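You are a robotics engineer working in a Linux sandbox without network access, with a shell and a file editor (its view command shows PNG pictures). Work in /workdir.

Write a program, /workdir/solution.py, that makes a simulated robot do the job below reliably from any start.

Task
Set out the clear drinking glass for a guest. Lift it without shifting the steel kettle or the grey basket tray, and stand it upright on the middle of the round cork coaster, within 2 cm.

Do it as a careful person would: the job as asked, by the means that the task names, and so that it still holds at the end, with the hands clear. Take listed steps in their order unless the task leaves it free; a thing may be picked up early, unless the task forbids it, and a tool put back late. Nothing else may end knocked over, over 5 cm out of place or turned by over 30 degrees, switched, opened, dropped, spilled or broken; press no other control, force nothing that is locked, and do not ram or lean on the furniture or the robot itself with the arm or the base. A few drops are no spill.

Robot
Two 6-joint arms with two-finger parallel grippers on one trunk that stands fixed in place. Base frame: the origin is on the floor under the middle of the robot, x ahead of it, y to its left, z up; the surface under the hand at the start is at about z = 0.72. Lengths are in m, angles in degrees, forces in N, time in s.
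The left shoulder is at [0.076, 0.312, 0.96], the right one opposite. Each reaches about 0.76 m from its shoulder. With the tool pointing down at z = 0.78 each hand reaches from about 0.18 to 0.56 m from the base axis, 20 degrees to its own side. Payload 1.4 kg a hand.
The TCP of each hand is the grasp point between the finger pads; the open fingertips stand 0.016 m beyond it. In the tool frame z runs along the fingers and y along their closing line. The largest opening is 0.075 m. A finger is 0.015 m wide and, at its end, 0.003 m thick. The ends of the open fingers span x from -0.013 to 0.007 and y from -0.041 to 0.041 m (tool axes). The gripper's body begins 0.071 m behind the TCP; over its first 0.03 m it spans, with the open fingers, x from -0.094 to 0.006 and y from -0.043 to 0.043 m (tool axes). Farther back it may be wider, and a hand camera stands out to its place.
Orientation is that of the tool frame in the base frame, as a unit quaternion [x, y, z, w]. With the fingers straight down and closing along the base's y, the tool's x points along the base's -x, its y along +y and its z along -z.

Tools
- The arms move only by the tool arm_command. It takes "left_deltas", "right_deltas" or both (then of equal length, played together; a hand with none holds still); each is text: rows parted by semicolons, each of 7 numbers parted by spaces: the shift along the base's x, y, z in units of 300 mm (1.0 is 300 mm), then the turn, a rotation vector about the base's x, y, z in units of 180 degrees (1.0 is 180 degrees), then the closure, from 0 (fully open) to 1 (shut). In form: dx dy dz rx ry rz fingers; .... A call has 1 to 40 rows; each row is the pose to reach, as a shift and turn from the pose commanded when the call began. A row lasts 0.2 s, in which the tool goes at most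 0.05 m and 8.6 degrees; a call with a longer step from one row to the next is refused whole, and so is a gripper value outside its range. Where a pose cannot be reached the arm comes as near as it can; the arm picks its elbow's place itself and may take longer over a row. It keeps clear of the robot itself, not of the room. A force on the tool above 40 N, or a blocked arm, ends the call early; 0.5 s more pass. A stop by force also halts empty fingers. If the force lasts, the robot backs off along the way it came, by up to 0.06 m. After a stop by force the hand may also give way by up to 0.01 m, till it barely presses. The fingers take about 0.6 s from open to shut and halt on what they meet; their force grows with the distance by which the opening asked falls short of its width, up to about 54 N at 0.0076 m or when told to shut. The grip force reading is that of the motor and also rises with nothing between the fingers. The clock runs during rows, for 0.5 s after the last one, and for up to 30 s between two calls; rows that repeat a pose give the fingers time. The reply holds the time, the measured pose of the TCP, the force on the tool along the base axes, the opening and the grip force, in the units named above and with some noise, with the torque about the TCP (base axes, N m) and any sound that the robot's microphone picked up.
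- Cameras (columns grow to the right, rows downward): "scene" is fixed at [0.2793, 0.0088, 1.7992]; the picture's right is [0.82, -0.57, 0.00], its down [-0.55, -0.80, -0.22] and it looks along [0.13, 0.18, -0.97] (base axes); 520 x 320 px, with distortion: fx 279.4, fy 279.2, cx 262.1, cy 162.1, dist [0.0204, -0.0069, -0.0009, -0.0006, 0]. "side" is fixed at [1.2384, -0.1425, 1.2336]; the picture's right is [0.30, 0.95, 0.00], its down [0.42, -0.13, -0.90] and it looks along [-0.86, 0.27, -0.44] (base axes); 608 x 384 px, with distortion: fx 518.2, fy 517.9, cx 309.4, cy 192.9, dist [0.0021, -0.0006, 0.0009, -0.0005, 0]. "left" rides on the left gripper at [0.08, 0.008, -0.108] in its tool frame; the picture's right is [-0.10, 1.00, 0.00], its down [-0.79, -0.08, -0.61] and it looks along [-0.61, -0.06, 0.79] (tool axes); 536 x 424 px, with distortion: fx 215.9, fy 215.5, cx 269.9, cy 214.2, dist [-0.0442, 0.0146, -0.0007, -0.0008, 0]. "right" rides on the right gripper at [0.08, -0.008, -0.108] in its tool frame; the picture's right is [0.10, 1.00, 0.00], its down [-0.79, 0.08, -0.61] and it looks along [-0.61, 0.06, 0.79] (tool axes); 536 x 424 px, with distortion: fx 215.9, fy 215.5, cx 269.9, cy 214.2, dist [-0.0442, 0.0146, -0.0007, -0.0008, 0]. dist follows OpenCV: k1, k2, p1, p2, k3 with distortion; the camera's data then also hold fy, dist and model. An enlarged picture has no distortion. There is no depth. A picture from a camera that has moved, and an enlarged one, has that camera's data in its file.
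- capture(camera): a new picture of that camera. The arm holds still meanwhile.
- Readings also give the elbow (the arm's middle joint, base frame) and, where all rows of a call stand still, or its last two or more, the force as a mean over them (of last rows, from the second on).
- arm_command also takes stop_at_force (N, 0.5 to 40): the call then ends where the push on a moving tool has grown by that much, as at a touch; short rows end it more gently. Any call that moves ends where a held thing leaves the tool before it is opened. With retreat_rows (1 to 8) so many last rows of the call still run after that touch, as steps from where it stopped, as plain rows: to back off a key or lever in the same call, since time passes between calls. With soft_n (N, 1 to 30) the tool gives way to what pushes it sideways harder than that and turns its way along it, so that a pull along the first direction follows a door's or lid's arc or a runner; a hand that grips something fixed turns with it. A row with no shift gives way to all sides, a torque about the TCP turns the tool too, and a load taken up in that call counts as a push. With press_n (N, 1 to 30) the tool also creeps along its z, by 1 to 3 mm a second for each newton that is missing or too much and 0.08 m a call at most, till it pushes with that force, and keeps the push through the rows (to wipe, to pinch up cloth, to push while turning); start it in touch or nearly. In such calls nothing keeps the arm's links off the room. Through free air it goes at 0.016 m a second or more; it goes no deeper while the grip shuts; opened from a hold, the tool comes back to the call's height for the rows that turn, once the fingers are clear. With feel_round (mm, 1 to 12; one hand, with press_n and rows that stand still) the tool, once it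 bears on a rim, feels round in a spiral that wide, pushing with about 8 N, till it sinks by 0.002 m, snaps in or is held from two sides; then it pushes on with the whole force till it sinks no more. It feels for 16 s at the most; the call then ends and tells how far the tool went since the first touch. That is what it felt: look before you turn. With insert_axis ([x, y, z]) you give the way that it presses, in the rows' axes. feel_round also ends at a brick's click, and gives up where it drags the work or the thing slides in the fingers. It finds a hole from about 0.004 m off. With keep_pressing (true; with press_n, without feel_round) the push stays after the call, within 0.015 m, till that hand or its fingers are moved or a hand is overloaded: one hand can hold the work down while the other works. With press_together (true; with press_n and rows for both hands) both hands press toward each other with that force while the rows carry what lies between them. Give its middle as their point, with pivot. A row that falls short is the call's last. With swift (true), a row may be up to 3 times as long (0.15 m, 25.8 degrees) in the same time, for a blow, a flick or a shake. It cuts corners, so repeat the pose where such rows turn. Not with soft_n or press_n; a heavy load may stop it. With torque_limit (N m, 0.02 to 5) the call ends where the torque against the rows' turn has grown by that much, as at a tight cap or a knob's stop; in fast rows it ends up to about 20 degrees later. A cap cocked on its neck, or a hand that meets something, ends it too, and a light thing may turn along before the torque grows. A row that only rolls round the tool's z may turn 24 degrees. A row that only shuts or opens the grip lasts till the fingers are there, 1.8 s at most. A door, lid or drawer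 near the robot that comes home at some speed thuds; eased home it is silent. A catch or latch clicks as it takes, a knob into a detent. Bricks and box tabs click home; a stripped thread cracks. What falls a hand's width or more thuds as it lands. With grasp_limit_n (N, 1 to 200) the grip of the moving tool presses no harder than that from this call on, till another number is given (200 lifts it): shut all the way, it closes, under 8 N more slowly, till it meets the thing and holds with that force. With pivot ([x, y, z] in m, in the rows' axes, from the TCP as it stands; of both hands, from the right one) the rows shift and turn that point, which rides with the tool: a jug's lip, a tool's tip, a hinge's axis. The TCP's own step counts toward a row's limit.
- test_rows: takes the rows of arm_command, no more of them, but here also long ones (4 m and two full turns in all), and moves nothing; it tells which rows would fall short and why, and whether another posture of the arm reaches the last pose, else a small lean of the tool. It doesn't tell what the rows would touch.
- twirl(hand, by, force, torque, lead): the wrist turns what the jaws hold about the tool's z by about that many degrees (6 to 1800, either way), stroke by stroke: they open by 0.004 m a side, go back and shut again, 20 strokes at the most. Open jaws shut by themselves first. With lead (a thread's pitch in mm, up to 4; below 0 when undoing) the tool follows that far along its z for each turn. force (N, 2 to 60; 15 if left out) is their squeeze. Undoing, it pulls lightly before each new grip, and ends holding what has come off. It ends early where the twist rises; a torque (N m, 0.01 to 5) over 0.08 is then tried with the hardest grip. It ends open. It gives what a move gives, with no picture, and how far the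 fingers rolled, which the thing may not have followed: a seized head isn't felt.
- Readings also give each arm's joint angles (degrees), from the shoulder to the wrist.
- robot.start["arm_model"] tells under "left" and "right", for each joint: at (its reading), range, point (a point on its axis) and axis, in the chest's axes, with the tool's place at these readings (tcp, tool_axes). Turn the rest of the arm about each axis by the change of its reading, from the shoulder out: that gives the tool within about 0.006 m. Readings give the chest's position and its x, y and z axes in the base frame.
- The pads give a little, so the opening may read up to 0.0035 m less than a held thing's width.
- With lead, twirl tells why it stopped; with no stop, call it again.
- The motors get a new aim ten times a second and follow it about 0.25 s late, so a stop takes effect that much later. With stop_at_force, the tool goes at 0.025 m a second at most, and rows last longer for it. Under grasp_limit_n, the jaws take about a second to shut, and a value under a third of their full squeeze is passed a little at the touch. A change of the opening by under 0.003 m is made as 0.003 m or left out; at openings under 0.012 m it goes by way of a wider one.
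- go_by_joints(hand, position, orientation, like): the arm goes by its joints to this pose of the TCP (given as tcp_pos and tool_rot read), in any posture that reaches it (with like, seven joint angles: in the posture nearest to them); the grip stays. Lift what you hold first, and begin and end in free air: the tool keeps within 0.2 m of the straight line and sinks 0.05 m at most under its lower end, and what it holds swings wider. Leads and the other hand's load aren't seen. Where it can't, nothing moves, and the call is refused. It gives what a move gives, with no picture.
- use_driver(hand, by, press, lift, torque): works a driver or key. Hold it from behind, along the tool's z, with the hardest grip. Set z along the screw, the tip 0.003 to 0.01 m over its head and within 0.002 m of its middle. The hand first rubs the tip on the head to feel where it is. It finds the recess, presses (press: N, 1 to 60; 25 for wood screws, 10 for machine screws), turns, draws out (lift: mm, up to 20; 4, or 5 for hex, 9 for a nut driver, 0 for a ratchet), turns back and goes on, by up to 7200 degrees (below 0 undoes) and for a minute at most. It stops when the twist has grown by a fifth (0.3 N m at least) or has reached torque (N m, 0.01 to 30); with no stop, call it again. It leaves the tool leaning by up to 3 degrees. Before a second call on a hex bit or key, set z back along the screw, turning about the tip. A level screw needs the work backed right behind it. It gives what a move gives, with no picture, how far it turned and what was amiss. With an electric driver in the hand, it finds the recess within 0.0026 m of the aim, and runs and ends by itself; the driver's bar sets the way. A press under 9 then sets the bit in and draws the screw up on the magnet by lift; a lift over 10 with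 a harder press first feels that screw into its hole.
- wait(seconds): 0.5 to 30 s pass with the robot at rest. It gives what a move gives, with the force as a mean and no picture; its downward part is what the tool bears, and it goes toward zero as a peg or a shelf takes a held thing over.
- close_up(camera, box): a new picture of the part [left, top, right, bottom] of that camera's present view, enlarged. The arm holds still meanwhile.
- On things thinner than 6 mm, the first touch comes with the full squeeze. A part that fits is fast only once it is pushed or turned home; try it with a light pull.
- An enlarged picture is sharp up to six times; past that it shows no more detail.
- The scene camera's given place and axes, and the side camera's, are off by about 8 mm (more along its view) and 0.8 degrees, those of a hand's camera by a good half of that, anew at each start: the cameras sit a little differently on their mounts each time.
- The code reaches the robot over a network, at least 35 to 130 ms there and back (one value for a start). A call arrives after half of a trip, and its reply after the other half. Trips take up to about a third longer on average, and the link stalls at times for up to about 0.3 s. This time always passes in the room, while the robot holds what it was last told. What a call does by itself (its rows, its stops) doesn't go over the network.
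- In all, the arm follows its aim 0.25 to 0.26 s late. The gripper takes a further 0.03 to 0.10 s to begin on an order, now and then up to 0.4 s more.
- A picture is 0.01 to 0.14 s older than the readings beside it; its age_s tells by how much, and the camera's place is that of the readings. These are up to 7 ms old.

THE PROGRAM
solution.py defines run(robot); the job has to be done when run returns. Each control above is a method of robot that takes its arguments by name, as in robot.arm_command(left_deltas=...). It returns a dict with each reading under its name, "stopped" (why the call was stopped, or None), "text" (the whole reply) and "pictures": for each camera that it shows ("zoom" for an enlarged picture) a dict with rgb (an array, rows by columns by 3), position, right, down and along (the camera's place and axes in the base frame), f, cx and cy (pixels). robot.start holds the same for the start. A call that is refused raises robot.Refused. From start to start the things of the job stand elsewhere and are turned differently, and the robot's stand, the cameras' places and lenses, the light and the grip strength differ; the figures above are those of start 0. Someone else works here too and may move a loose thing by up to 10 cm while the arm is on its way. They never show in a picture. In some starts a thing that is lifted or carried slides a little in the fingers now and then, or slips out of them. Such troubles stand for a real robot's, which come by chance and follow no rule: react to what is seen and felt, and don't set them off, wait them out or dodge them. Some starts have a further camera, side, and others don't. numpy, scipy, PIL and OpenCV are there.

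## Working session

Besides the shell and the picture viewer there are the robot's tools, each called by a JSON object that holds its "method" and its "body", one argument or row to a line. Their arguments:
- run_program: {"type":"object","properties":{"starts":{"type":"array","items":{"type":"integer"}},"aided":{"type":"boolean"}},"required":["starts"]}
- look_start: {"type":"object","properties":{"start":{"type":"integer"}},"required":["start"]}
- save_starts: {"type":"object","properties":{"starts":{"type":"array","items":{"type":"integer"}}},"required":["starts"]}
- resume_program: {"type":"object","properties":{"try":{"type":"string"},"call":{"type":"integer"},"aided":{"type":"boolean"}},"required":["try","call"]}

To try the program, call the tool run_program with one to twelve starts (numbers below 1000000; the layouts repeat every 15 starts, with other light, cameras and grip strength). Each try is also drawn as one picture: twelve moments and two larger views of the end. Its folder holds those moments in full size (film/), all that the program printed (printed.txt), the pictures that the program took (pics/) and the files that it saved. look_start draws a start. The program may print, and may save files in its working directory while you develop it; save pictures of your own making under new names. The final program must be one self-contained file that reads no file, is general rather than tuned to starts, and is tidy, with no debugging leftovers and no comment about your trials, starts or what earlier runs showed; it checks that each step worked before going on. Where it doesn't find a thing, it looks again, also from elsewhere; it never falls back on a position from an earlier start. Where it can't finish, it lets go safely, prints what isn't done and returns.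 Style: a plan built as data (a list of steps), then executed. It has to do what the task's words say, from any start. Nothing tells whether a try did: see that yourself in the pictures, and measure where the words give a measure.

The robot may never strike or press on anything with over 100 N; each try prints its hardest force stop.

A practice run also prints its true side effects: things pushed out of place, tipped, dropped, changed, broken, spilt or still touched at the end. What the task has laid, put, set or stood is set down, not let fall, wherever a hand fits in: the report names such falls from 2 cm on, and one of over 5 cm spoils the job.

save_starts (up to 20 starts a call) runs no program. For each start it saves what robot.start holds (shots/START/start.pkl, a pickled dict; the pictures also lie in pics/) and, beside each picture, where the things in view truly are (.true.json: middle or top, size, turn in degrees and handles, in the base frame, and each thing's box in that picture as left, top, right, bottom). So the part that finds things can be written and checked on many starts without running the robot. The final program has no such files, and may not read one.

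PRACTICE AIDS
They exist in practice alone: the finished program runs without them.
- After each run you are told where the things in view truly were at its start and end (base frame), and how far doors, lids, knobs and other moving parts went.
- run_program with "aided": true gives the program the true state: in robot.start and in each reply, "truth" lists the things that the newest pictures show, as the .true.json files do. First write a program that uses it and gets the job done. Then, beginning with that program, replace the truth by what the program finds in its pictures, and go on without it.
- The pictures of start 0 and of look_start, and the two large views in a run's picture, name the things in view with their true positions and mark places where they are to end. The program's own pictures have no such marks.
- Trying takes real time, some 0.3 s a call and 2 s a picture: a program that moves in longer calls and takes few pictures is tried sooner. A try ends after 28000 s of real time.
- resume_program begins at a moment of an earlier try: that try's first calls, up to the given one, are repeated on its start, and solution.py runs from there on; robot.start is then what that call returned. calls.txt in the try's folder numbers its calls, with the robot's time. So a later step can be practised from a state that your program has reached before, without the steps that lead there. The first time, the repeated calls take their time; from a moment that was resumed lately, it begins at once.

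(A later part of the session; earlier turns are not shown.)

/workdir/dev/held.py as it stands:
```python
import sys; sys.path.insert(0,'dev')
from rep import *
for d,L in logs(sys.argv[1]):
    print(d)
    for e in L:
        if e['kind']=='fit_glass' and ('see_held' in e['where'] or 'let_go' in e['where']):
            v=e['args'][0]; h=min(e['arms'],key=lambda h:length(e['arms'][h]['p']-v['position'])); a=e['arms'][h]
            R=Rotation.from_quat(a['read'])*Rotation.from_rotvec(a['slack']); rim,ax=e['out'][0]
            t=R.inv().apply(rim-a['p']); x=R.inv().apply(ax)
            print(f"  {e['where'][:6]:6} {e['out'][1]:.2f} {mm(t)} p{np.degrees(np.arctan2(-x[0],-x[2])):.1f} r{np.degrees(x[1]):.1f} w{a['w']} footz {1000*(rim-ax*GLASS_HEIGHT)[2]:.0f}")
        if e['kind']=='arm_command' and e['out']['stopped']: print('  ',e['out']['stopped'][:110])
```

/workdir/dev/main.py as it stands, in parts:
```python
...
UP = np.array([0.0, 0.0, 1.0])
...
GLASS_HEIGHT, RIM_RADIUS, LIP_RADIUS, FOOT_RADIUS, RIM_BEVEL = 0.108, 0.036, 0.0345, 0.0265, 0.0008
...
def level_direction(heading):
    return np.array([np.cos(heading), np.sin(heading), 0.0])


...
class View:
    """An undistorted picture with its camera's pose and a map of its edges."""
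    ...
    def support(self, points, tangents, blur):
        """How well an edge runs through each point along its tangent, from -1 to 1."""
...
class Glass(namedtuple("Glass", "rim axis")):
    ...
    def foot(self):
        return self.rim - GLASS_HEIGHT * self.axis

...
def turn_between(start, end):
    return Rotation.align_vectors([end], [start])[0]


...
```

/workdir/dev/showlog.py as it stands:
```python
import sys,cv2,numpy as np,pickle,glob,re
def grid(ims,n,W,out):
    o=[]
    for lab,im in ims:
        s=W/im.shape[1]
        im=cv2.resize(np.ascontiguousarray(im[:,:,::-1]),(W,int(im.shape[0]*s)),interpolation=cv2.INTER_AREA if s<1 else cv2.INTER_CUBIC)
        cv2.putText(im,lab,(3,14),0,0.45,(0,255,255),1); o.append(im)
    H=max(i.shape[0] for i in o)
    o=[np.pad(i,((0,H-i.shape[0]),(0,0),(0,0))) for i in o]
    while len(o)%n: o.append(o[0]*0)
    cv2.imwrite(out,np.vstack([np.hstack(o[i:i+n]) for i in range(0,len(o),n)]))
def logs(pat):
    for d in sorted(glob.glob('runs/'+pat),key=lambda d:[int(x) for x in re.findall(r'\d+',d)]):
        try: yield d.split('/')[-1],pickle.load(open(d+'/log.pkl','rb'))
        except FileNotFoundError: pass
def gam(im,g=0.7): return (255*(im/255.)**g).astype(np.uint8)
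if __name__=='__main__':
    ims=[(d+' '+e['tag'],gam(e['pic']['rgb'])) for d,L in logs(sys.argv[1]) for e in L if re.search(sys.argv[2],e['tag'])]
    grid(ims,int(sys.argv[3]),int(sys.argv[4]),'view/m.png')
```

```bash
cd /workdir; ls runs; python3 dev/held.py '011*'; ls runs/011*1*/ | head -30
```

```text
002_start1
003_start1
005_start5
006_start0
006_start1
006_start10
006_start11
006_start2
006_start3
006_start4
006_start5
006_start6
006_start7
006_start8
006_start9
007_start0
008_start0
009_start1
009_start2
009_start3
009_start4
009_start5
009_start6
009_start7
009_start8
010_start6
011_start1
011_start12
011_start14
011_start6
011_start7
011_start9
011_start1
  grip/s 0.53 [-19.6, -0.8, -23.2] p37.4 r-0.8 w0.0672 footz 733
  grip/s 0.53 [-21.2, -1.7, -17.9] p43.4 r-1.8 w0.0672 footz 730
  lift/s 0.54 [-19.5, -0.8, -23.3] p37.4 r-0.8 w0.0672 footz 753
  lift/s 0.50 [-21.2, -1.5, -18.0] p43.4 r-1.6 w0.0672 footz 750
  lift/r 0.11 [-14.4, -4.1, -22.9] p38.0 r-2.2 w0.0694 footz 768
  lift/r 0.17 [-8.1, -5.2, -21.9] p30.8 r-8.1 w0.0694 footz 765
  carry/ 0.01 [-18.1, 2.6, -24.0] p36.3 r0.2 w0.0694 footz 830
  carry/ 0.22 [-6.9, -2.1, -19.5] p36.5 r-2.6 w0.0694 footz 820
  carry/ 0.06 [-16.0, -4.5, -23.1] p36.3 r-0.5 w0.0694 footz 831
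  carry/ 0.26 [-18.7, 5.2, -6.7] p47.5 r6.5 w0.0694 footz 822
  line_u 0.08 [-14.6, -3.8, -22.6] p38.2 r-1.3 w0.0694 footz 829
  line_u 0.25 [-15.3, 4.8, -6.4] p39.4 r4.0 w0.0694 footz 818
  line_u 0.13 [-20.2, 2.4, -21.7] p39.4 r-0.5 w0.0694 footz 778
  line_u 0.25 [-15.8, -3.9, -22.3] p43.0 r-2.8 w0.0694 footz 777
  line_u 0.14 [-18.8, -3.3, -21.9] p38.7 r0.9 w0.0694 footz 767
  line_u 0.27 [-18.2, 5.6, -11.0] p36.6 r6.9 w0.0694 footz 758
  line_u 0.10 [-15.9, -3.4, -20.2] p37.1 r1.8 w0.0694 footz 764
  line_u 0.25 [-3.5, 0.2, -18.1] p39.2 r-0.1 w0.0694 footz 754
  line_u 0.10 [-14.9, -3.8, -20.4] p36.7 r0.9 w0.0694 footz 763
  line_u 0.27 [-9.1, -1.5, -18.5] p46.6 r-2.7 w0.0694 footz 757
  line_u 0.06 [-17.5, 1.7, -24.7] p36.8 r-1.6 w0.0694 footz 766
  line_u 0.28 [-7.8, -0.6, -17.1] p47.6 r-1.6 w0.0694 footz 754
  line_u 0.06 [-18.4, 1.6, -22.9] p36.7 r-2.2 w0.0694 footz 764
  line_u 0.26 [-7.0, -1.0, -16.8] p47.7 r-2.3 w0.0694 footz 752
   stopped in row 4 (left hand): the arm was blocked; the commanded pose is now the measured one
  carry/ 0.14 [-16.5, -4.0, -23.3] p38.7 r0.2 w0.0694 footz 769
  carry/ 0.26 [-9.7, -0.5, -26.0] p44.0 r-1.9 w0.0694 footz 767
  line_u 0.11 [-14.8, -3.8, -20.8] p39.6 r0.6 w0.0694 footz 764
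  line_u 0.23 [-16.4, 4.6, -4.4] p29.2 r5.4 w0.0694 footz 755
  line_u 0.10 [-14.2, -3.9, -23.3] p36.8 r-0.6 w0.0694 footz 764
  line_u 0.24 [-14.6, -3.7, -16.3] p46.0 r-1.0 w0.0694 footz 760
  line_u 0.10 [-18.6, -3.6, -23.0] p35.9 r-2.1 w0.0694 footz 765
  line_u 0.22 [-9.1, -4.7, -10.2] p40.1 r-2.2 w0.0694 footz 749
  line_u 0.11 [-18.8, -3.0, -22.9] p37.8 r-0.4 w0.0694 footz 762
  line_u 0.25 [-11.0, -5.3, -11.7] p47.7 r-4.1 w0.0694 footz 749
   stopped in row 4 (left hand): the arm was blocked; the commanded pose is now the measured one
  carry/ 0.13 [-17.2, -3.1, -19.5] p40.7 r-0.8 w0.0694 footz 763
  carry/ 0.27 [-18.5, -4.0, -16.2] p44.4 r-3.6 w0.0694 footz 762
  line_u 0.11 [-17.6, -2.8, -20.6] p36.1 r-0.8 w0.0694 footz 764
  line_u 0.28 [-14.1, -4.3, -17.4] p45.2 r-3.1 w0.0694 footz 759
  line_u 0.10 [-16.9, -3.2, -20.8] p37.1 r-0.8 w0.0694 footz 761
  line_u 0.26 [-13.0, -4.7, -16.9] p45.6 r-3.6 w0.0694 footz 756
  line_u 0.10 [-16.5, -3.4, -20.2] p36.6 r-1.6 w0.0694 footz 759
  line_u 0.29 [-16.9, -3.6, -13.5] p45.5 r-3.1 w0.0694 footz 755
  line_u 0.09 [-15.2, -3.5, -19.3] p37.5 r-1.8 w0.0694 footz 754
  line_u 0.27 [-15.1, -3.9, -13.1] p46.3 r-2.8 w0.0694 footz 750
   stopped in row 4 (left hand): the arm was blocked; the commanded pose is now the measured one
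  carry/ 0.20 [-20.9, -3.1, -24.3] p40.5 r-2.2 w0.0693 footz 763
  carry/ 0.27 [-17.9, -4.1, -26.6] p41.2 r-2.9 w0.0693 footz 764
  carry/ 0.23 [-21.1, -3.2, -24.3] p40.5 r-2.5 w0.0693 footz 768
  carry/ 0.30 [-17.5, -4.1, -28.0] p41.2 r-2.4 w0.0693 footz 769
  carry/ 0.10 [-16.2, -3.5, -22.0] p37.1 r-1.7 w0.0693 footz 776
  carry/ 0.30 [-16.1, -3.7, -14.4] p45.8 r-3.0 w0.0693 footz 771
  line_u 0.13 [-16.2, -3.7, -14.9] p45.3 r-1.9 w0.0693 footz 762
  line_u 0.28 [-7.6, -3.3, -5.9] p51.4 r-1.3 w0.0693 footz 749
  line_u 0.13 [-15.0, -4.0, -15.3] p45.5 r-2.8 w0.0693 footz 760
  line_u 0.28 [-10.5, -3.5, -1.7] p51.0 r-2.0 w0.0693 footz 747
  line_u 0.11 [-11.2, -5.0, -13.8] p47.2 r-3.6 w0.0693 footz 753
  line_u 0.24 [-8.8, -2.3, -5.6] p60.8 r0.3 w0.0693 footz 748
  line_u 0.10 [-13.7, -3.6, -12.8] p46.6 r-2.9 w0.0693 footz 753
  line_u 0.24 [-8.7, -1.9, -5.7] p62.1 r0.5 w0.0693 footz 747
  line_u 0.12 [-14.7, -3.7, -12.4] p46.1 r-3.7 w0.0693 footz 753
  line_u 0.25 [-10.5, -3.6, -3.2] p62.9 r-1.6 w0.0693 footz 747
  line_u 0.08 [-15.0, -4.0, -12.2] p45.6 r-4.0 w0.0693 footz 751
  line_u 0.25 [-9.2, -2.4, -5.0] p63.4 r-0.2 w0.0693 footz 746
   stopped in row 4 (left hand): the arm was blocked; the commanded pose is now the measured one
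  carry/ 0.17 [-17.6, -2.7, -12.6] p45.2 r-4.8 w0.0693 footz 762
  carry/ 0.20 [-16.7, -2.7, -4.9] p48.0 r-3.8 w0.0693 footz 756
  carry/ 0.18 [-15.5, -3.9, -14.1] p45.4 r-4.6 w0.0693 footz 763
  carry/ 0.20 [-13.0, -3.6, -8.5] p48.6 r-3.8 w0.0693 footz 758
  carry/ 0.20 [-15.2, -3.6, -14.0] p45.9 r-3.7 w0.0693 footz 761
  carry/ 0.20 [-12.9, -3.7, -12.5] p40.8 r-4.6 w0.0693 footz 759
  carry/ 0.16 [-14.9, -3.8, -15.2] p45.3 r-4.3 w0.0693 footz 770
  carry/ 0.22 [-16.2, -3.1, -6.7] p35.6 r-5.8 w0.0693 footz 766
  carry/ 0.13 [-14.9, -3.3, -12.6] p46.7 r-3.3 w0.0693 footz 782
  carry/ 0.23 [-16.5, -0.8, -3.3] p35.3 r-1.6 w0.0693 footz 780
  line_u 0.10 [-14.5, -3.7, -13.5] p46.4 r-3.6 w0.0693 footz 774
  line_u 0.24 [-18.9, -7.1, 2.6] p32.0 r-1.9 w0.0693 footz 772
  line_u 0.18 [-10.7, -3.4, -13.4] p47.1 r-3.2 w0.0693 footz 754
  line_u 0.21 [-10.1, -4.7, -6.2] p48.8 r-3.9 w0.0693 footz 749
  line_u 0.19 [-11.3, -3.8, -12.9] p47.1 r-3.1 w0.0693 footz 753
  line_u 0.22 [-6.0, -2.2, -12.8] p53.9 r-6.7 w0.0693 footz 750
  line_u 0.13 [-13.7, -4.8, -12.5] p46.4 r-4.3 w0.0693 footz 753
  line_u 0.24 [-13.8, -2.7, -5.7] p37.1 r-5.4 w0.0693 footz 751
  line_u 0.10 [-16.8, -3.5, -12.4] p45.7 r-4.6 w0.0693 footz 754
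  line_u 0.19 [-12.3, -0.6, -8.3] p35.7 r-2.0 w0.0693 footz 750
  line_u 0.12 [-16.9, -3.0, -13.4] p45.4 r-4.0 w0.0693 footz 753
  line_u 0.22 [-19.4, -9.0, -1.3] p34.3 r-3.1 w0.0693 footz 750
   stopped in row 4 (left hand): the arm was blocked; the commanded pose is now the measured one
  carry/ 0.18 [-15.1, -2.2, -14.5] p45.7 r-2.7 w0.0693 footz 764
  carry/ 0.20 [-13.7, -1.9, -11.9] p40.2 r-3.5 w0.0693 footz 761
  carry/ 0.19 [-16.4, -2.1, -13.2] p45.7 r-3.7 w0.0693 footz 765
  carry/ 0.21 [-22.8, -1.9, -1.8] p38.1 r-5.5 w0.0693 footz 762
  carry/ 0.16 [-12.0, -4.5, -13.0] p47.0 r-3.5 w0.0693 footz 768
  carry/ 0.24 [-8.2, -2.1, -6.1] p59.6 r-0.3 w0.0693 footz 763
  line_u 0.18 [-11.5, -3.6, -13.1] p47.5 r-2.6 w0.0693 footz 761
  line_u 0.24 [-8.1, -2.3, -6.3] p58.3 r-0.5 w0.0693 footz 756
  line_u 0.13 [-14.5, -4.0, -15.6] p46.1 r-2.9 w0.0693 footz 758
  line_u 0.22 [-9.4, -4.1, -10.2] p45.1 r-3.5 w0.0693 footz 751
  line_u 0.12 [-13.3, -4.3, -14.5] p45.9 r-3.3 w0.0693 footz 756
  line_u 0.26 [-3.7, -1.6, -8.8] p32.8 r-1.3 w0.0693 footz 748
  line_u 0.10 [-13.9, -4.2, -14.5] p46.0 r-4.2 w0.0693 footz 754
  line_u 0.23 [-9.3, -2.3, -5.2] p63.7 r-0.8 w0.0693 footz 748
  line_u 0.08 [-15.3, -3.3, -13.3] p46.2 r-3.5 w0.0693 footz 753
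  line_u 0.23 [-9.0, -2.2, -5.6] p63.7 r-0.8 w0.0693 footz 747
  line_u 0.09 [-13.9, -1.6, -16.1] p45.8 r-1.6 w0.0693 footz 752
  line_u 0.23 [-17.3, -2.6, -1.6] p33.2 r0.4 w0.0693 footz 749
  line_u 0.10 [-15.6, -3.1, -14.3] p46.2 r-3.5 w0.0693 footz 751
  line_u 0.22 [-19.1, -5.9, 1.0] p30.7 r-1.4 w0.0693 footz 748
   stopped in row 4 (left hand): the arm was blocked; the commanded pose is now the measured one
  carry/ 0.17 [-14.6, -4.0, -12.7] p46.0 r-4.0 w0.0693 footz 763
  carry/ 0.18 [-10.2, -4.8, -13.2] p41.4 r-5.1 w0.0693 footz 760
  carry/ 0.17 [-11.1, -2.7, -12.4] p47.5 r-2.1 w0.0691 footz 762
  carry/ 0.22 [-9.3, -4.1, -11.2] p44.2 r-3.8 w0.0691 footz 760
  line_u 0.15 [-10.8, -3.1, -13.0] p47.4 r-3.5 w0.0691 footz 755
  line_u 0.21 [-15.7, -0.9, -1.9] p41.5 r-3.2 w0.0691 footz 751
  line_u 0.12 [-12.6, -4.8, -14.3] p45.9 r-4.1 w0.0691 footz 756
  line_u 0.25 [-4.1, -1.8, -8.5] p32.0 r-1.4 w0.0691 footz 750
  line_u 0.15 [-12.4, -3.7, -12.0] p47.0 r-2.8 w0.0691 footz 753
  line_u 0.26 [-3.5, -1.5, -9.4] p32.2 r-1.4 w0.0691 footz 748
  line_u 0.13 [-11.2, -3.3, -16.2] p46.6 r-2.9 w0.0693 footz 753
  line_u 0.23 [-8.8, -1.8, -5.9] p62.5 r-0.3 w0.0693 footz 748
  line_u 0.09 [-13.7, -1.6, -14.8] p45.9 r-2.1 w0.0693 footz 752
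  line_u 0.23 [-9.0, -2.4, -5.2] p63.8 r-1.3 w0.0693 footz 746
  line_u 0.12 [-16.2, -3.5, -14.4] p45.9 r-4.2 w0.0693 footz 752
  line_u 0.22 [-17.3, -2.9, -2.4] p32.7 r-0.3 w0.0693 footz 750
   stopped in row 4 (left hand): the arm was blocked; the commanded pose is now the measured one
  carry/ 0.19 [-15.3, -2.6, -14.4] p45.6 r-3.3 w0.0693 footz 763
  carry/ 0.22 [-13.1, -3.5, -12.5] p39.5 r-5.1 w0.0693 footz 761
  carry/ 0.18 [-15.0, -1.8, -15.2] p45.7 r-2.5 w0.0693 footz 765
  carry/ 0.21 [-22.5, -1.5, -3.3] p37.0 r-5.4 w0.0693 footz 763
  carry/ 0.17 [-13.1, -3.3, -13.7] p46.4 r-3.3 w0.0691 footz 767
  carry/ 0.24 [-14.9, -1.1, -5.0] p37.7 r-3.5 w0.0691 footz 764
  line_u 0.11 [-12.6, -4.7, -14.1] p47.3 r-4.0 w0.0691 footz 758
  line_u 0.25 [-15.5, -4.1, -5.1] p37.9 r-7.9 w0.0691 footz 756
  line_u 0.11 [-13.3, -4.6, -13.2] p47.4 r-4.2 w0.0691 footz 756
  line_u 0.25 [-15.9, -3.9, -4.7] p38.1 r-7.9 w0.0691 footz 754
  line_u 0.15 [-12.3, -4.8, -14.6] p46.4 r-4.3 w0.0691 footz 755
  line_u 0.25 [-16.5, -4.0, -3.5] p37.6 r-6.7 w0.0691 footz 752
  line_u 0.12 [-12.4, -4.4, -13.9] p47.1 r-3.7 w0.0691 footz 753
  line_u 0.23 [-17.6, -3.9, -3.1] p38.6 r-6.8 w0.0691 footz 751
  line_u 0.08 [-15.4, -3.2, -13.0] p45.5 r-3.6 w0.0691 footz 753
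  line_u 0.21 [-14.3, -0.1, -6.0] p35.3 r-1.5 w0.0691 footz 750
  line_u 0.10 [-15.3, -3.6, -14.1] p45.9 r-4.3 w0.0693 footz 752
  line_u 0.20 [-14.4, -3.0, -7.4] p36.5 r-5.6 w0.0693 footz 750
  line_u 0.09 [-15.2, -3.6, -14.6] p46.1 r-4.2 w0.0693 footz 751
  line_u 0.18 [-15.2, -3.0, -7.5] p35.7 r-6.0 w0.0693 footz 749
   stopped in row 4 (left hand): the arm was blocked; the commanded pose is now the measured one
  carry/ 0.17 [-15.0, -2.3, -14.2] p45.7 r-3.4 w0.0691 footz 763
  carry/ 0.21 [-20.3, -2.0, -5.5] p36.2 r-7.2 w0.0691 footz 762
  carry/ 0.17 [-15.5, -2.1, -15.2] p45.5 r-2.9 w0.0691 footz 766
  carry/ 0.21 [-12.8, -3.7, -12.5] p38.8 r-5.4 w0.0691 footz 762
  carry/ 0.16 [-14.3, -3.9, -12.3] p46.4 r-3.8 w0.0691 footz 768
  carry/ 0.25 [-14.8, -0.8, -4.8] p37.4 r-2.9 w0.0691 footz 764
  line_u 0.13 [-11.6, -3.7, -15.4] p46.6 r-3.5 w0.0691 footz 758
  line_u 0.25 [-17.0, -3.9, -3.5] p38.2 r-6.6 w0.0691 footz 756
  line_u 0.15 [-12.5, -4.7, -14.4] p46.3 r-4.3 w0.0691 footz 756
  line_u 0.25 [-13.1, -4.0, -5.7] p36.1 r-6.1 w0.0691 footz 753
  line_u 0.13 [-11.1, -4.0, -15.4] p46.2 r-3.8 w0.0691 footz 753
  line_u 0.24 [-13.7, -1.4, -6.0] p36.6 r-5.1 w0.0691 footz 751
  line_u 0.13 [-15.7, -2.6, -12.4] p45.9 r-3.5 w0.0691 footz 753
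  line_u 0.23 [-13.5, -1.3, -6.8] p36.0 r-3.9 w0.0691 footz 750
  line_u 0.10 [-13.9, -4.3, -15.1] p45.9 r-4.9 w0.0691 footz 753
  line_u 0.21 [-13.8, 0.1, -6.8] p35.2 r-1.9 w0.0691 footz 750
  line_u 0.08 [-16.0, -3.7, -14.7] p45.5 r-5.0 w0.0691 footz 753
  line_u 0.19 [-16.0, -3.0, -7.5] p34.8 r-6.3 w0.0691 footz 751
  line_u 0.06 [-13.9, -3.1, -11.0] p46.7 r-4.2 w0.0693 footz 747
  line_u 0.18 [-10.0, -5.6, -6.3] p58.5 r-7.7 w0.0693 footz 743
   stopped in row 4 (left hand): the arm was blocked; the commanded pose is now the measured one
011_start6
  grip/s 0.46 [-10.2, 0.4, -14.4] p33.2 r0.6 w0.068 footz 719
  grip/s 0.46 [-10.2, 0.4, -14.4] p33.2 r0.6 w0.068 footz 719
  lift/s 0.48 [-10.1, 0.3, -14.4] p33.3 r0.5 w0.068 footz 747
  lift/s 0.48 [-10.1, 0.3, -14.5] p33.3 r0.5 w0.068 footz 747
  lift/r 0.47 [-10.2, 0.3, -14.4] p33.2 r0.6 w0.068 footz 758
  lift/r 0.47 [-10.2, 0.3, -14.5] p33.3 r0.5 w0.068 footz 758
  carry/ 0.50 [-10.2, 0.4, -14.5] p33.0 r0.6 w0.068 footz 815
  carry/ 0.50 [-10.2, 0.4, -14.6] p33.0 r0.6 w0.068 footz 815
  carry/ 0.52 [-10.4, 0.5, -14.3] p33.1 r0.6 w0.068 footz 827
  carry/ 0.52 [-10.4, 0.5, -14.3] p33.2 r0.6 w0.068 footz 827
  line_u 0.49 [-10.8, 0.4, -13.4] p33.5 r0.4 w0.068 footz 765
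  line_u 0.50 [-10.9, 0.4, -13.4] p33.5 r0.4 w0.068 footz 765
  line_u 0.49 [-10.4, 0.7, -14.0] p33.4 r0.5 w0.068 footz 738
  line_u 0.49 [-10.5, 0.6, -14.0] p33.4 r0.4 w0.068 footz 738
   stopped in row 3 (right hand): the force on the tool changed by as much as was asked; the commanded pose now l
  let_go 0.50 [-6.5, 1.8, -15.6] p31.0 r1.0 w0.075 footz 722
011_start7
  grip/s 0.60 [-17.3, -0.8, -23.2] p40.2 r-0.5 w0.0676 footz 726
  grip/s 0.60 [-17.3, -0.8, -23.2] p40.2 r-0.5 w0.0676 footz 726
  lift/s 0.59 [-17.6, -0.9, -23.0] p40.2 r-0.4 w0.0676 footz 744
  lift/s 0.59 [-17.6, -0.8, -23.1] p40.2 r-0.4 w0.0676 footz 744
  lift/r 0.59 [-17.6, -0.7, -23.3] p40.5 r-0.3 w0.0676 footz 764
  lift/r 0.59 [-17.6, -0.8, -23.2] p40.5 r-0.3 w0.0676 footz 764
  carry/ 0.61 [-17.7, -1.0, -23.6] p40.4 r-1.0 w0.0676 footz 824
  carry/ 0.62 [-17.6, -1.0, -23.7] p40.3 r-1.0 w0.0676 footz 824
  carry/ 0.57 [-17.6, -0.5, -23.3] p40.9 r-0.2 w0.0676 footz 827
  carry/ 0.58 [-17.5, -0.4, -23.4] p40.9 r-0.2 w0.0676 footz 827
  line_u 0.60 [-17.4, -0.3, -23.5] p40.8 r-0.3 w0.0676 footz 784
  line_u 0.60 [-17.4, -0.3, -23.5] p40.9 r-0.3 w0.0676 footz 784
  line_u 0.58 [-17.5, -0.7, -22.9] p40.2 r-0.5 w0.0676 footz 743
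  line_u 0.58 [-17.5, -0.6, -22.9] p40.2 r-0.5 w0.0676 footz 743
  line_u 0.58 [-17.9, -0.7, -22.1] p40.7 r-0.4 w0.0676 footz 732
  line_u 0.58 [-17.8, -0.8, -22.0] p41.1 r-0.6 w0.0676 footz 732
   stopped in row 3 (left hand): the force on the tool changed by as much as was asked; the commanded pose now li
  let_go 0.54 [-12.8, 0.0, -19.2] p43.1 r-0.7 w0.0751 footz 723
  grip/s 0.42 [-13.8, 1.0, -24.2] p30.1 r1.1 w0.067 footz 720
  grip/s 0.42 [-13.8, 1.1, -24.1] p30.1 r1.1 w0.067 footz 720
  lift/s 0.45 [-13.8, 1.0, -24.3] p29.9 r1.3 w0.067 footz 748
  lift/s 0.45 [-13.8, 1.0, -24.4] p29.8 r1.3 w0.067 footz 748
  lift/r 0.45 [-13.8, 1.0, -24.5] p30.0 r1.4 w0.067 footz 758
  lift/r 0.45 [-13.8, 1.0, -24.4] p30.1 r1.3 w0.067 footz 758
  carry/ 0.41 [-12.7, 0.9, -25.2] p30.5 r0.9 w0.067 footz 773
  carry/ 0.41 [-12.7, 0.9, -25.2] p30.5 r0.9 w0.067 footz 773
  line_u 0.41 [-13.4, 0.5, -24.7] p30.3 r0.9 w0.067 footz 746
  line_u 0.41 [-13.4, 0.6, -24.7] p30.2 r0.9 w0.067 footz 746
  line_u 0.41 [-13.1, 0.6, -25.0] p30.1 r1.0 w0.067 footz 740
  line_u 0.41 [-13.2, 0.7, -25.0] p30.1 r1.1 w0.067 footz 740
   stopped in row 3 (right hand): the force on the tool changed by as much as was asked; the commanded pose now l
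  let_go 0.45 [-9.1, 1.2, -20.9] p29.2 r1.6 w0.0751 footz 726
011_start9
  grip/s 0.49 [-18.2, -0.3, -22.8] p36.1 r0.0 w0.0677 footz 722
  grip/s 0.55 [-20.6, -1.2, -16.9] p41.2 r-0.6 w0.0677 footz 720
  lift/s 0.56 [-20.4, -1.2, -17.1] p41.1 r-0.6 w0.0677 footz 742
  lift/s 0.56 [-20.5, -1.2, -17.1] p41.1 r-0.6 w0.0677 footz 742
  lift/r 0.11 [-21.5, -3.9, -22.2] p40.6 r-1.8 w0.0696 footz 770
  lift/r 0.49 [-4.2, -0.6, -9.8] p41.1 r-4.3 w0.0696 footz 749
  lift/r 0.53 [-4.5, -0.5, -9.4] p41.0 r-4.3 w0.0696 footz 763
  lift/r 0.53 [-4.5, -0.5, -9.4] p41.0 r-4.3 w0.0696 footz 763
  carry/ 0.52 [-4.5, -0.6, -9.5] p40.9 r-4.4 w0.0696 footz 812
  carry/ 0.52 [-4.5, -0.6, -9.5] p40.9 r-4.4 w0.0696 footz 812
  carry/ 0.58 [-4.1, -0.8, -10.0] p41.0 r-4.4 w0.0696 footz 832
  carry/ 0.51 [-6.8, -2.0, 1.4] p50.7 r-5.8 w0.0696 footz 827
  line_u 0.60 [-4.1, -0.7, -10.1] p40.9 r-4.3 w0.0696 footz 771
  line_u 0.50 [-7.9, -2.7, 2.9] p50.6 r-5.8 w0.0696 footz 765
  line_u 0.61 [-4.1, -0.8, -10.0] p41.0 r-4.3 w0.0696 footz 739
  line_u 0.61 [-4.1, -0.7, -10.0] p41.0 r-4.2 w0.0696 footz 739
   stopped in row 3 (left hand): the force on the tool changed by as much as was asked; the commanded pose now li
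   stopped in row 4 (left hand): the force on the tool changed by as much as was asked; the commanded pose now li
  let_go 0.54 [3.5, 0.9, -12.8] p37.6 r-3.5 w0.0749 footz 722
  grip/s 0.48 [-10.0, 0.7, -26.6] p30.7 r0.9 w0.067 footz 725
  grip/s 0.48 [-9.5, 0.4, -27.0] p30.8 r0.7 w0.067 footz 726
  lift/s 0.47 [-10.5, 1.0, -26.1] p30.7 r0.9 w0.067 footz 755
  lift/s 0.47 [-10.5, 1.0, -26.0] p30.7 r0.9 w0.067 footz 755
  lift/r 0.47 [-10.2, 0.7, -26.5] p30.4 r0.8 w0.067 footz 765
  lift/r 0.47 [-10.0, 0.7, -26.6] p30.4 r0.8 w0.067 footz 765
  carry/ 0.48 [-9.6, 0.6, -27.5] p29.7 r0.7 w0.0662 footz 774
  carry/ 0.48 [-9.4, 0.6, -27.7] p29.6 r0.7 w0.0662 footz 774
  line_u 0.49 [-9.6, 0.7, -27.6] p29.6 r0.6 w0.0662 footz 755
  line_u 0.49 [-9.6, 0.7, -27.7] p29.5 r0.6 w0.0662 footz 756
  line_u 0.49 [-9.5, 0.7, -27.9] p29.3 r0.6 w0.0662 footz 742
  line_u 0.49 [-9.5, 0.7, -27.9] p29.3 r0.7 w0.0662 footz 742
   stopped in row 2 (right hand): the force on the tool changed by as much as was asked; the commanded pose now l
  let_go 0.47 [-3.3, -0.1, -24.9] p28.4 r0.5 w0.0749 footz 730
011_start12
  grip/s 0.55 [-14.3, -0.5, -25.3] p37.9 r0.5 w0.0672 footz 717
  grip/s 0.52 [-16.9, -1.2, -18.3] p44.3 r-0.4 w0.0672 footz 714
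  lift/s 0.53 [-14.4, -0.6, -25.2] p37.8 r0.5 w0.0672 footz 737
  lift/s 0.46 [-16.9, -1.2, -18.4] p44.4 r-0.5 w0.0672 footz 734
  lift/r 0.53 [-14.1, -0.5, -25.5] p37.7 r0.3 w0.0672 footz 756
  lift/r 0.44 [-16.6, -1.2, -18.9] p44.1 r-0.3 w0.0672 footz 753
  carry/ 0.52 [-14.1, -0.5, -25.5] p37.8 r0.4 w0.0672 footz 812
  carry/ 0.52 [-14.1, -0.5, -25.5] p37.9 r0.4 w0.0672 footz 812
  carry/ 0.57 [-13.9, -0.3, -25.6] p37.8 r0.3 w0.0672 footz 828
  carry/ 0.57 [-13.9, -0.2, -25.6] p37.8 r0.3 w0.0672 footz 828
  line_u 0.55 [-14.0, -0.2, -25.6] p37.8 r0.3 w0.0672 footz 766
  line_u 0.55 [-14.0, -0.2, -25.6] p37.8 r0.3 w0.0672 footz 766
  line_u 0.55 [-14.1, -0.2, -25.4] p37.8 r0.3 w0.0672 footz 739
  line_u 0.55 [-14.2, -0.2, -25.5] p37.8 r0.3 w0.0672 footz 739
   stopped in row 3 (left hand): the force on the tool changed by as much as was asked; the commanded pose now li
   stopped in row 3 (left hand): the force on the tool changed by as much as was asked; the commanded pose now li
  let_go 0.56 [-6.9, 1.0, -27.2] p35.1 r0.8 w0.0752 footz 723
011_start14
  grip/s 0.55 [-14.1, -0.7, -26.2] p31.9 r-0.6 w0.0672 footz 720
  grip/s 0.55 [-14.1, -0.7, -26.2] p31.9 r-0.7 w0.0672 footz 720
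  lift/s 0.55 [-14.3, -0.7, -26.1] p31.8 r-0.7 w0.0672 footz 743
  lift/s 0.55 [-14.2, -0.7, -26.2] p31.8 r-0.6 w0.0672 footz 743
  lift/r 0.52 [-14.2, -0.6, -26.2] p31.8 r-0.7 w0.0672 footz 760
  lift/r 0.44 [-18.6, -1.8, -15.9] p41.9 r-2.3 w0.0672 footz 755
  carry/ 0.53 [-14.8, -0.3, -25.6] p31.8 r-0.7 w0.0672 footz 814
  carry/ 0.53 [-14.8, -0.3, -25.6] p31.8 r-0.7 w0.0672 footz 814
  carry/ 0.54 [-14.2, -0.7, -26.3] p31.8 r-0.8 w0.0672 footz 821
  carry/ 0.54 [-14.2, -0.7, -26.3] p31.8 r-0.8 w0.0672 footz 821
  line_u 0.57 [-14.3, -0.7, -26.2] p31.7 r-0.8 w0.0672 footz 775
  line_u 0.57 [-14.2, -0.8, -26.2] p31.8 r-0.8 w0.0672 footz 775
  line_u 0.60 [-14.4, -0.7, -26.1] p31.6 r-0.8 w0.0672 footz 737
  line_u 0.60 [-14.4, -0.7, -26.1] p31.6 r-0.8 w0.0672 footz 737
   stopped in row 2 (left hand): the force on the tool changed by as much as was asked; the commanded pose now li
   stopped in row 2 (left hand): the force on the tool changed by as much as was asked; the commanded pose now li
   stopped in row 2 (left hand): the force on the tool changed by as much as was asked; the commanded pose now li
   stopped in row 2 (left hand): the force on the tool changed by as much as was asked; the commanded pose now li
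  let_go 0.51 [-5.7, 0.3, -28.6] p27.6 r-0.4 w0.0749 footz 720
  grip/s 0.47 [-15.5, 0.6, -25.2] p29.7 r-0.1 w0.0675 footz 719
  grip/s 0.47 [-15.6, 0.6, -25.1] p29.6 r-0.1 w0.0675 footz 719
  lift/s 0.47 [-15.7, 0.6, -25.0] p29.8 r-0.1 w0.0675 footz 755
  lift/s 0.44 [-19.2, 2.6, -22.4] p30.5 r1.3 w0.0675 footz 754
  carry/ 0.46 [-14.7, -0.0, -25.9] p30.1 r-0.0 w0.0675 footz 766
  carry/ 0.46 [-14.7, -0.0, -25.9] p30.0 r-0.1 w0.0675 footz 766
  line_u 0.47 [-14.7, -0.0, -26.1] p29.7 r-0.1 w0.0675 footz 745
  line_u 0.46 [-17.1, 1.2, -23.7] p29.5 r-0.2 w0.0675 footz 744
  line_u 0.45 [-17.0, 1.1, -23.8] p29.6 r-0.3 w0.0675 footz 736
  line_u 0.46 [-17.0, 1.1, -23.7] p29.5 r-0.3 w0.0675 footz 736
   stopped in row 2 (right hand): the force on the tool changed by as much as was asked; the commanded pose now l
  let_go 0.50 [-13.5, 0.7, -25.3] p28.5 r0.6 w0.0749 footz 725
runs/011_start1/:
calls.txt
film
film.png
log.pkl
pics
printed.txt
solution.py

runs/011_start12/:
calls.txt
film
film.png
log.pkl
pics
printed.txt
solution.py

runs/011_start14/:
calls.txt
film
film.png
log.pkl
pics
printed.txt
solution.py
```

```bash
cd /workdir; cat > dev/t8.py <<'E'
import sys; sys.path.insert(0,'dev')
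from rep import *
ims=[]
for d,L in logs('011*'):
    E=[e for e in L if e['kind']=='fit_glass' and 'see_held' in e['where']][::2]
    idx=[0,2,4,7] if d.endswith('start1') else [0,4] if len(E)>4 else [0]
    if d.endswith('start9'): idx=[2,5]
    if d.endswith('start6') or d.endswith('start7'): idx=[6]
    for i in idx: ims.append((d+' '+E[i]['where'][:10],(255*(E[i]['args'][0]['rgb']/255.)**0.7).astype(np.uint8)))
grid(ims,4,400,'view/m.png')
E
python3 dev/t8.py
```

```text
(no output)
```

View /workdir/view/m.png

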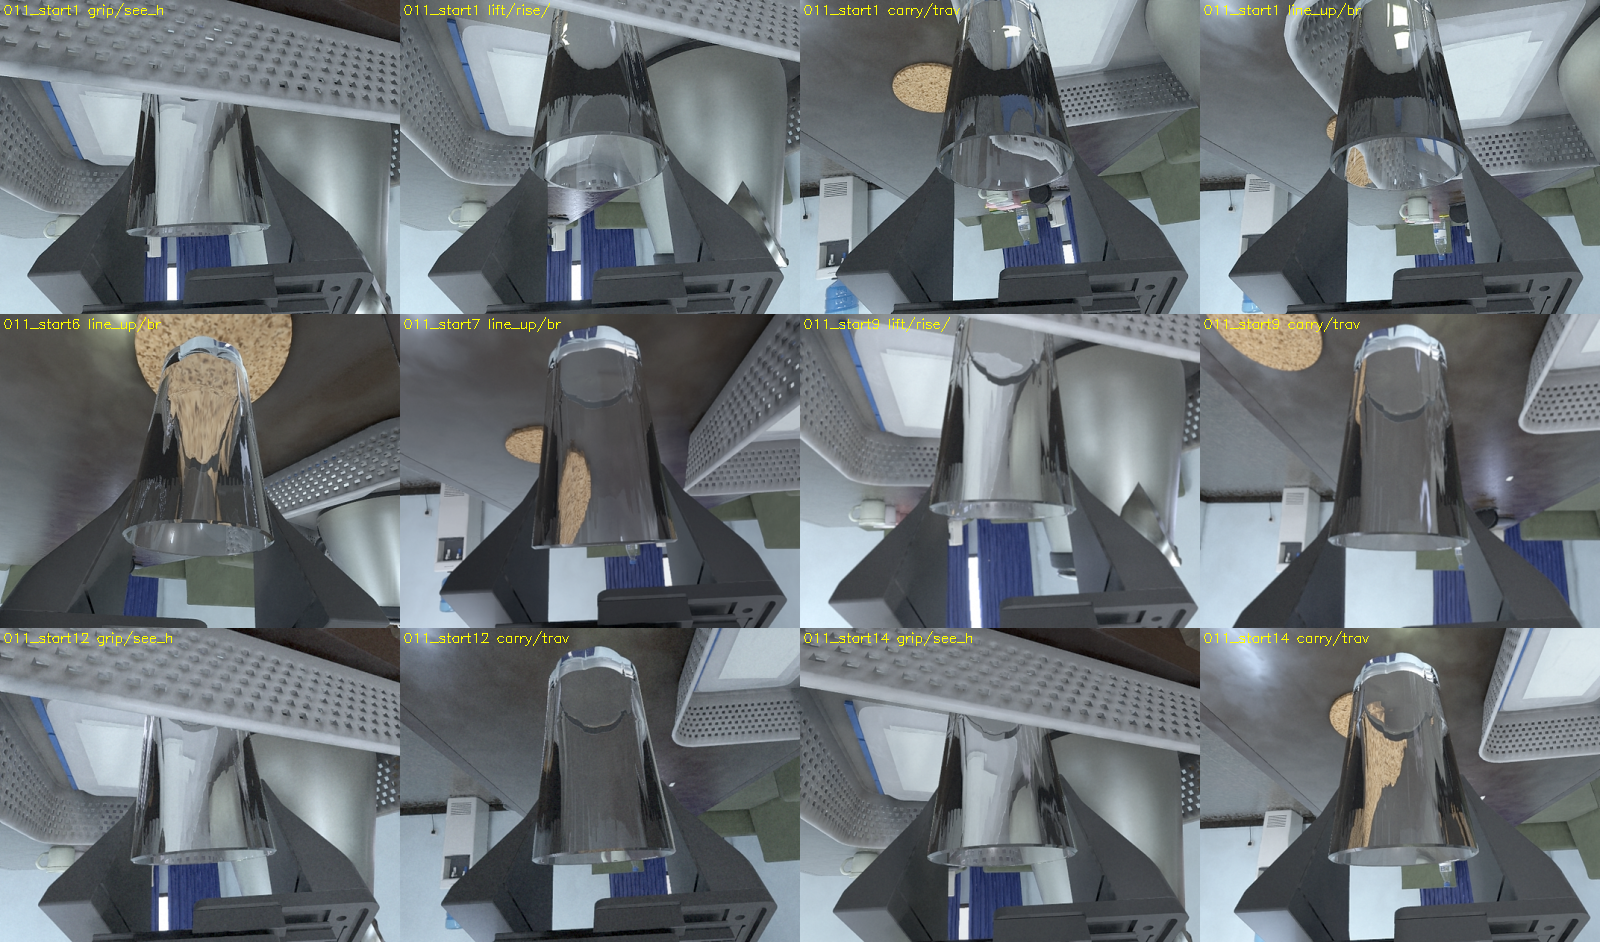

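```bash
cd /workdir; cat > dev/t9.py <<'E'
import sys; sys.path.insert(0,'dev')
from rep import *
# profile of flank radius vs depth, and foot arc support
prof=[];foot=[]
depths=np.arange(0.005,0.112,0.006); drs=np.arange(-0.003,0.0031,0.0005)
hs=np.arange(0.100,0.116,0.001); rs=np.arange(0.022,0.030,0.001)
for d,L in logs('011*'):
    if d.endswith('start1'): continue
    E=[e for e in L if e['kind']=='fit_glass' and 'see_held' in e['where']][::2]
    for e in E:
        if e['out'][1]<0.4 or not ('carry' in e['where'] or 'line' in e['where']): continue
        v=View(e['args'][0]); rim,ax=e['out'][0]; R=turn_between(UP,ax); eye=R.inv().apply(v.origin-rim)
        taper=(RIM_RADIUS-FOOT_RADIUS)/GLASS_HEIGHT
        sp=np.arccos((RIM_RADIUS+taper*eye[2])/np.hypot(*eye[:2])); a0=np.arctan2(eye[1],eye[0])
        s=0
        for sg in(-1,1):
            o=level_direction(a0+sg*sp); al=o*taper+UP
            P=o*(RIM_RADIUS+drs[None,:,None])-al*depths[:,None,None]-RIM_BEVEL*UP
            s=s+v.support(P@R.as_matrix().T+rim,np.broadcast_to(R.apply(al),P.shape),0.3)/2
        prof.append(s)
        an=a0+np.linspace(-1,1,15); O=np.c_[np.cos(an),np.sin(an),0*an]; T=np.cross(UP,O)
        foot.append([[v.support(R.apply(O*r-h*UP)[None]+rim,R.apply(T)[None],0.3).mean() for r in rs] for h in hs])
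np.set_printoptions(precision=2)
print(len(prof),drs); 
for z,r in zip(depths,np.mean(prof,0)): print('%.3f'%z,r)
print(rs)
for z,r in zip(hs,np.mean(foot,0)): print('%.3f'%z,r)
E
python3 dev/t9.py
```

```text
30 [-0. -0. -0. -0. -0. -0.  0.  0.  0.  0.  0.  0.  0.]
0.005 [0.36 0.38 0.36 0.42 0.43 0.43 0.53 0.37 0.23 0.14 0.1  0.11 0.08]
0.011 [0.32 0.31 0.39 0.42 0.36 0.36 0.5  0.37 0.22 0.16 0.08 0.07 0.12]
0.017 [0.33 0.43 0.4  0.34 0.42 0.47 0.55 0.38 0.19 0.12 0.19 0.23 0.16]
0.023 [0.33 0.45 0.5  0.45 0.53 0.55 0.57 0.32 0.22 0.2  0.14 0.12 0.13]
0.029 [0.32 0.37 0.44 0.44 0.49 0.55 0.59 0.36 0.19 0.12 0.08 0.04 0.05]
0.035 [0.34 0.34 0.44 0.39 0.52 0.56 0.59 0.4  0.16 0.06 0.05 0.06 0.08]
0.041 [ 0.35  0.37  0.41  0.35  0.51  0.68  0.75  0.47  0.13 -0.01 -0.04 -0.05 -0.04]
0.047 [ 0.35  0.37  0.39  0.39  0.49  0.7   0.75  0.53  0.13  0.    0.03  0.04 -0.  ]
0.053 [0.39 0.38 0.41 0.41 0.51 0.63 0.7  0.44 0.12 0.01 0.02 0.01 0.  ]
0.059 [ 0.43  0.38  0.38  0.4   0.5   0.63  0.67  0.51  0.16 -0.01 -0.04 -0.07 -0.07]
0.065 [ 0.37  0.26  0.22  0.29  0.34  0.52  0.55  0.42  0.2   0.02 -0.04 -0.07 -0.06]
0.071 [ 0.27  0.2   0.2   0.25  0.34  0.4   0.46  0.44  0.21  0.02 -0.03 -0.04 -0.03]
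0.077 [ 0.43  0.38  0.29  0.37  0.42  0.46  0.46  0.47  0.28  0.12  0.02  0.01 -0.01]
0.083 [ 0.43  0.41  0.3   0.37  0.44  0.36  0.39  0.43  0.3   0.12 -0.01 -0.05 -0.06]
0.089 [ 0.42  0.41  0.38  0.35  0.35  0.39  0.42  0.45  0.33  0.11  0.   -0.05 -0.08]
0.095 [ 0.43  0.44  0.41  0.37  0.32  0.32  0.36  0.39  0.29  0.12  0.04  0.   -0.01]
0.101 [ 0.39  0.33  0.22  0.21  0.12  0.19  0.3   0.36  0.44  0.34  0.08 -0.04 -0.01]
0.107 [0.11 0.23 0.29 0.2  0.12 0.38 0.48 0.36 0.42 0.36 0.15 0.03 0.03]
[0.02 0.02 0.02 0.03 0.03 0.03 0.03 0.03]
0.100 [0.1  0.26 0.31 0.24 0.26 0.19 0.25 0.25]
0.101 [0.22 0.28 0.25 0.26 0.25 0.25 0.26 0.21]
0.102 [0.26 0.25 0.25 0.26 0.25 0.26 0.22 0.17]
0.103 [0.24 0.23 0.26 0.25 0.24 0.21 0.17 0.15]
0.104 [0.21 0.27 0.26 0.25 0.2  0.15 0.13 0.2 ]
0.105 [0.25 0.24 0.26 0.19 0.16 0.11 0.16 0.29]
0.106 [0.27 0.24 0.19 0.16 0.12 0.12 0.27 0.27]
0.107 [0.25 0.21 0.12 0.11 0.11 0.21 0.35 0.17]
0.108 [0.24 0.12 0.08 0.11 0.15 0.32 0.29 0.07]
0.109 [ 0.15  0.06  0.06  0.12  0.28  0.34  0.15 -0.01]
0.110 [ 0.07  0.06  0.05  0.22  0.37  0.24  0.06 -0.02]
0.111 [ 0.04  0.03  0.14  0.33  0.31  0.11  0.01 -0.  ]
0.112 [ 0.01  0.09  0.27  0.33  0.16  0.04 -0.   -0.02]
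0.113 [ 0.07  0.23  0.31  0.21  0.08  0.01 -0.03 -0.02]
0.114 [ 0.19  0.32  0.25  0.13  0.03 -0.01 -0.02 -0.02]
0.115 [ 0.29  0.29  0.16  0.06  0.01 -0.02 -0.02 -0.02]
```

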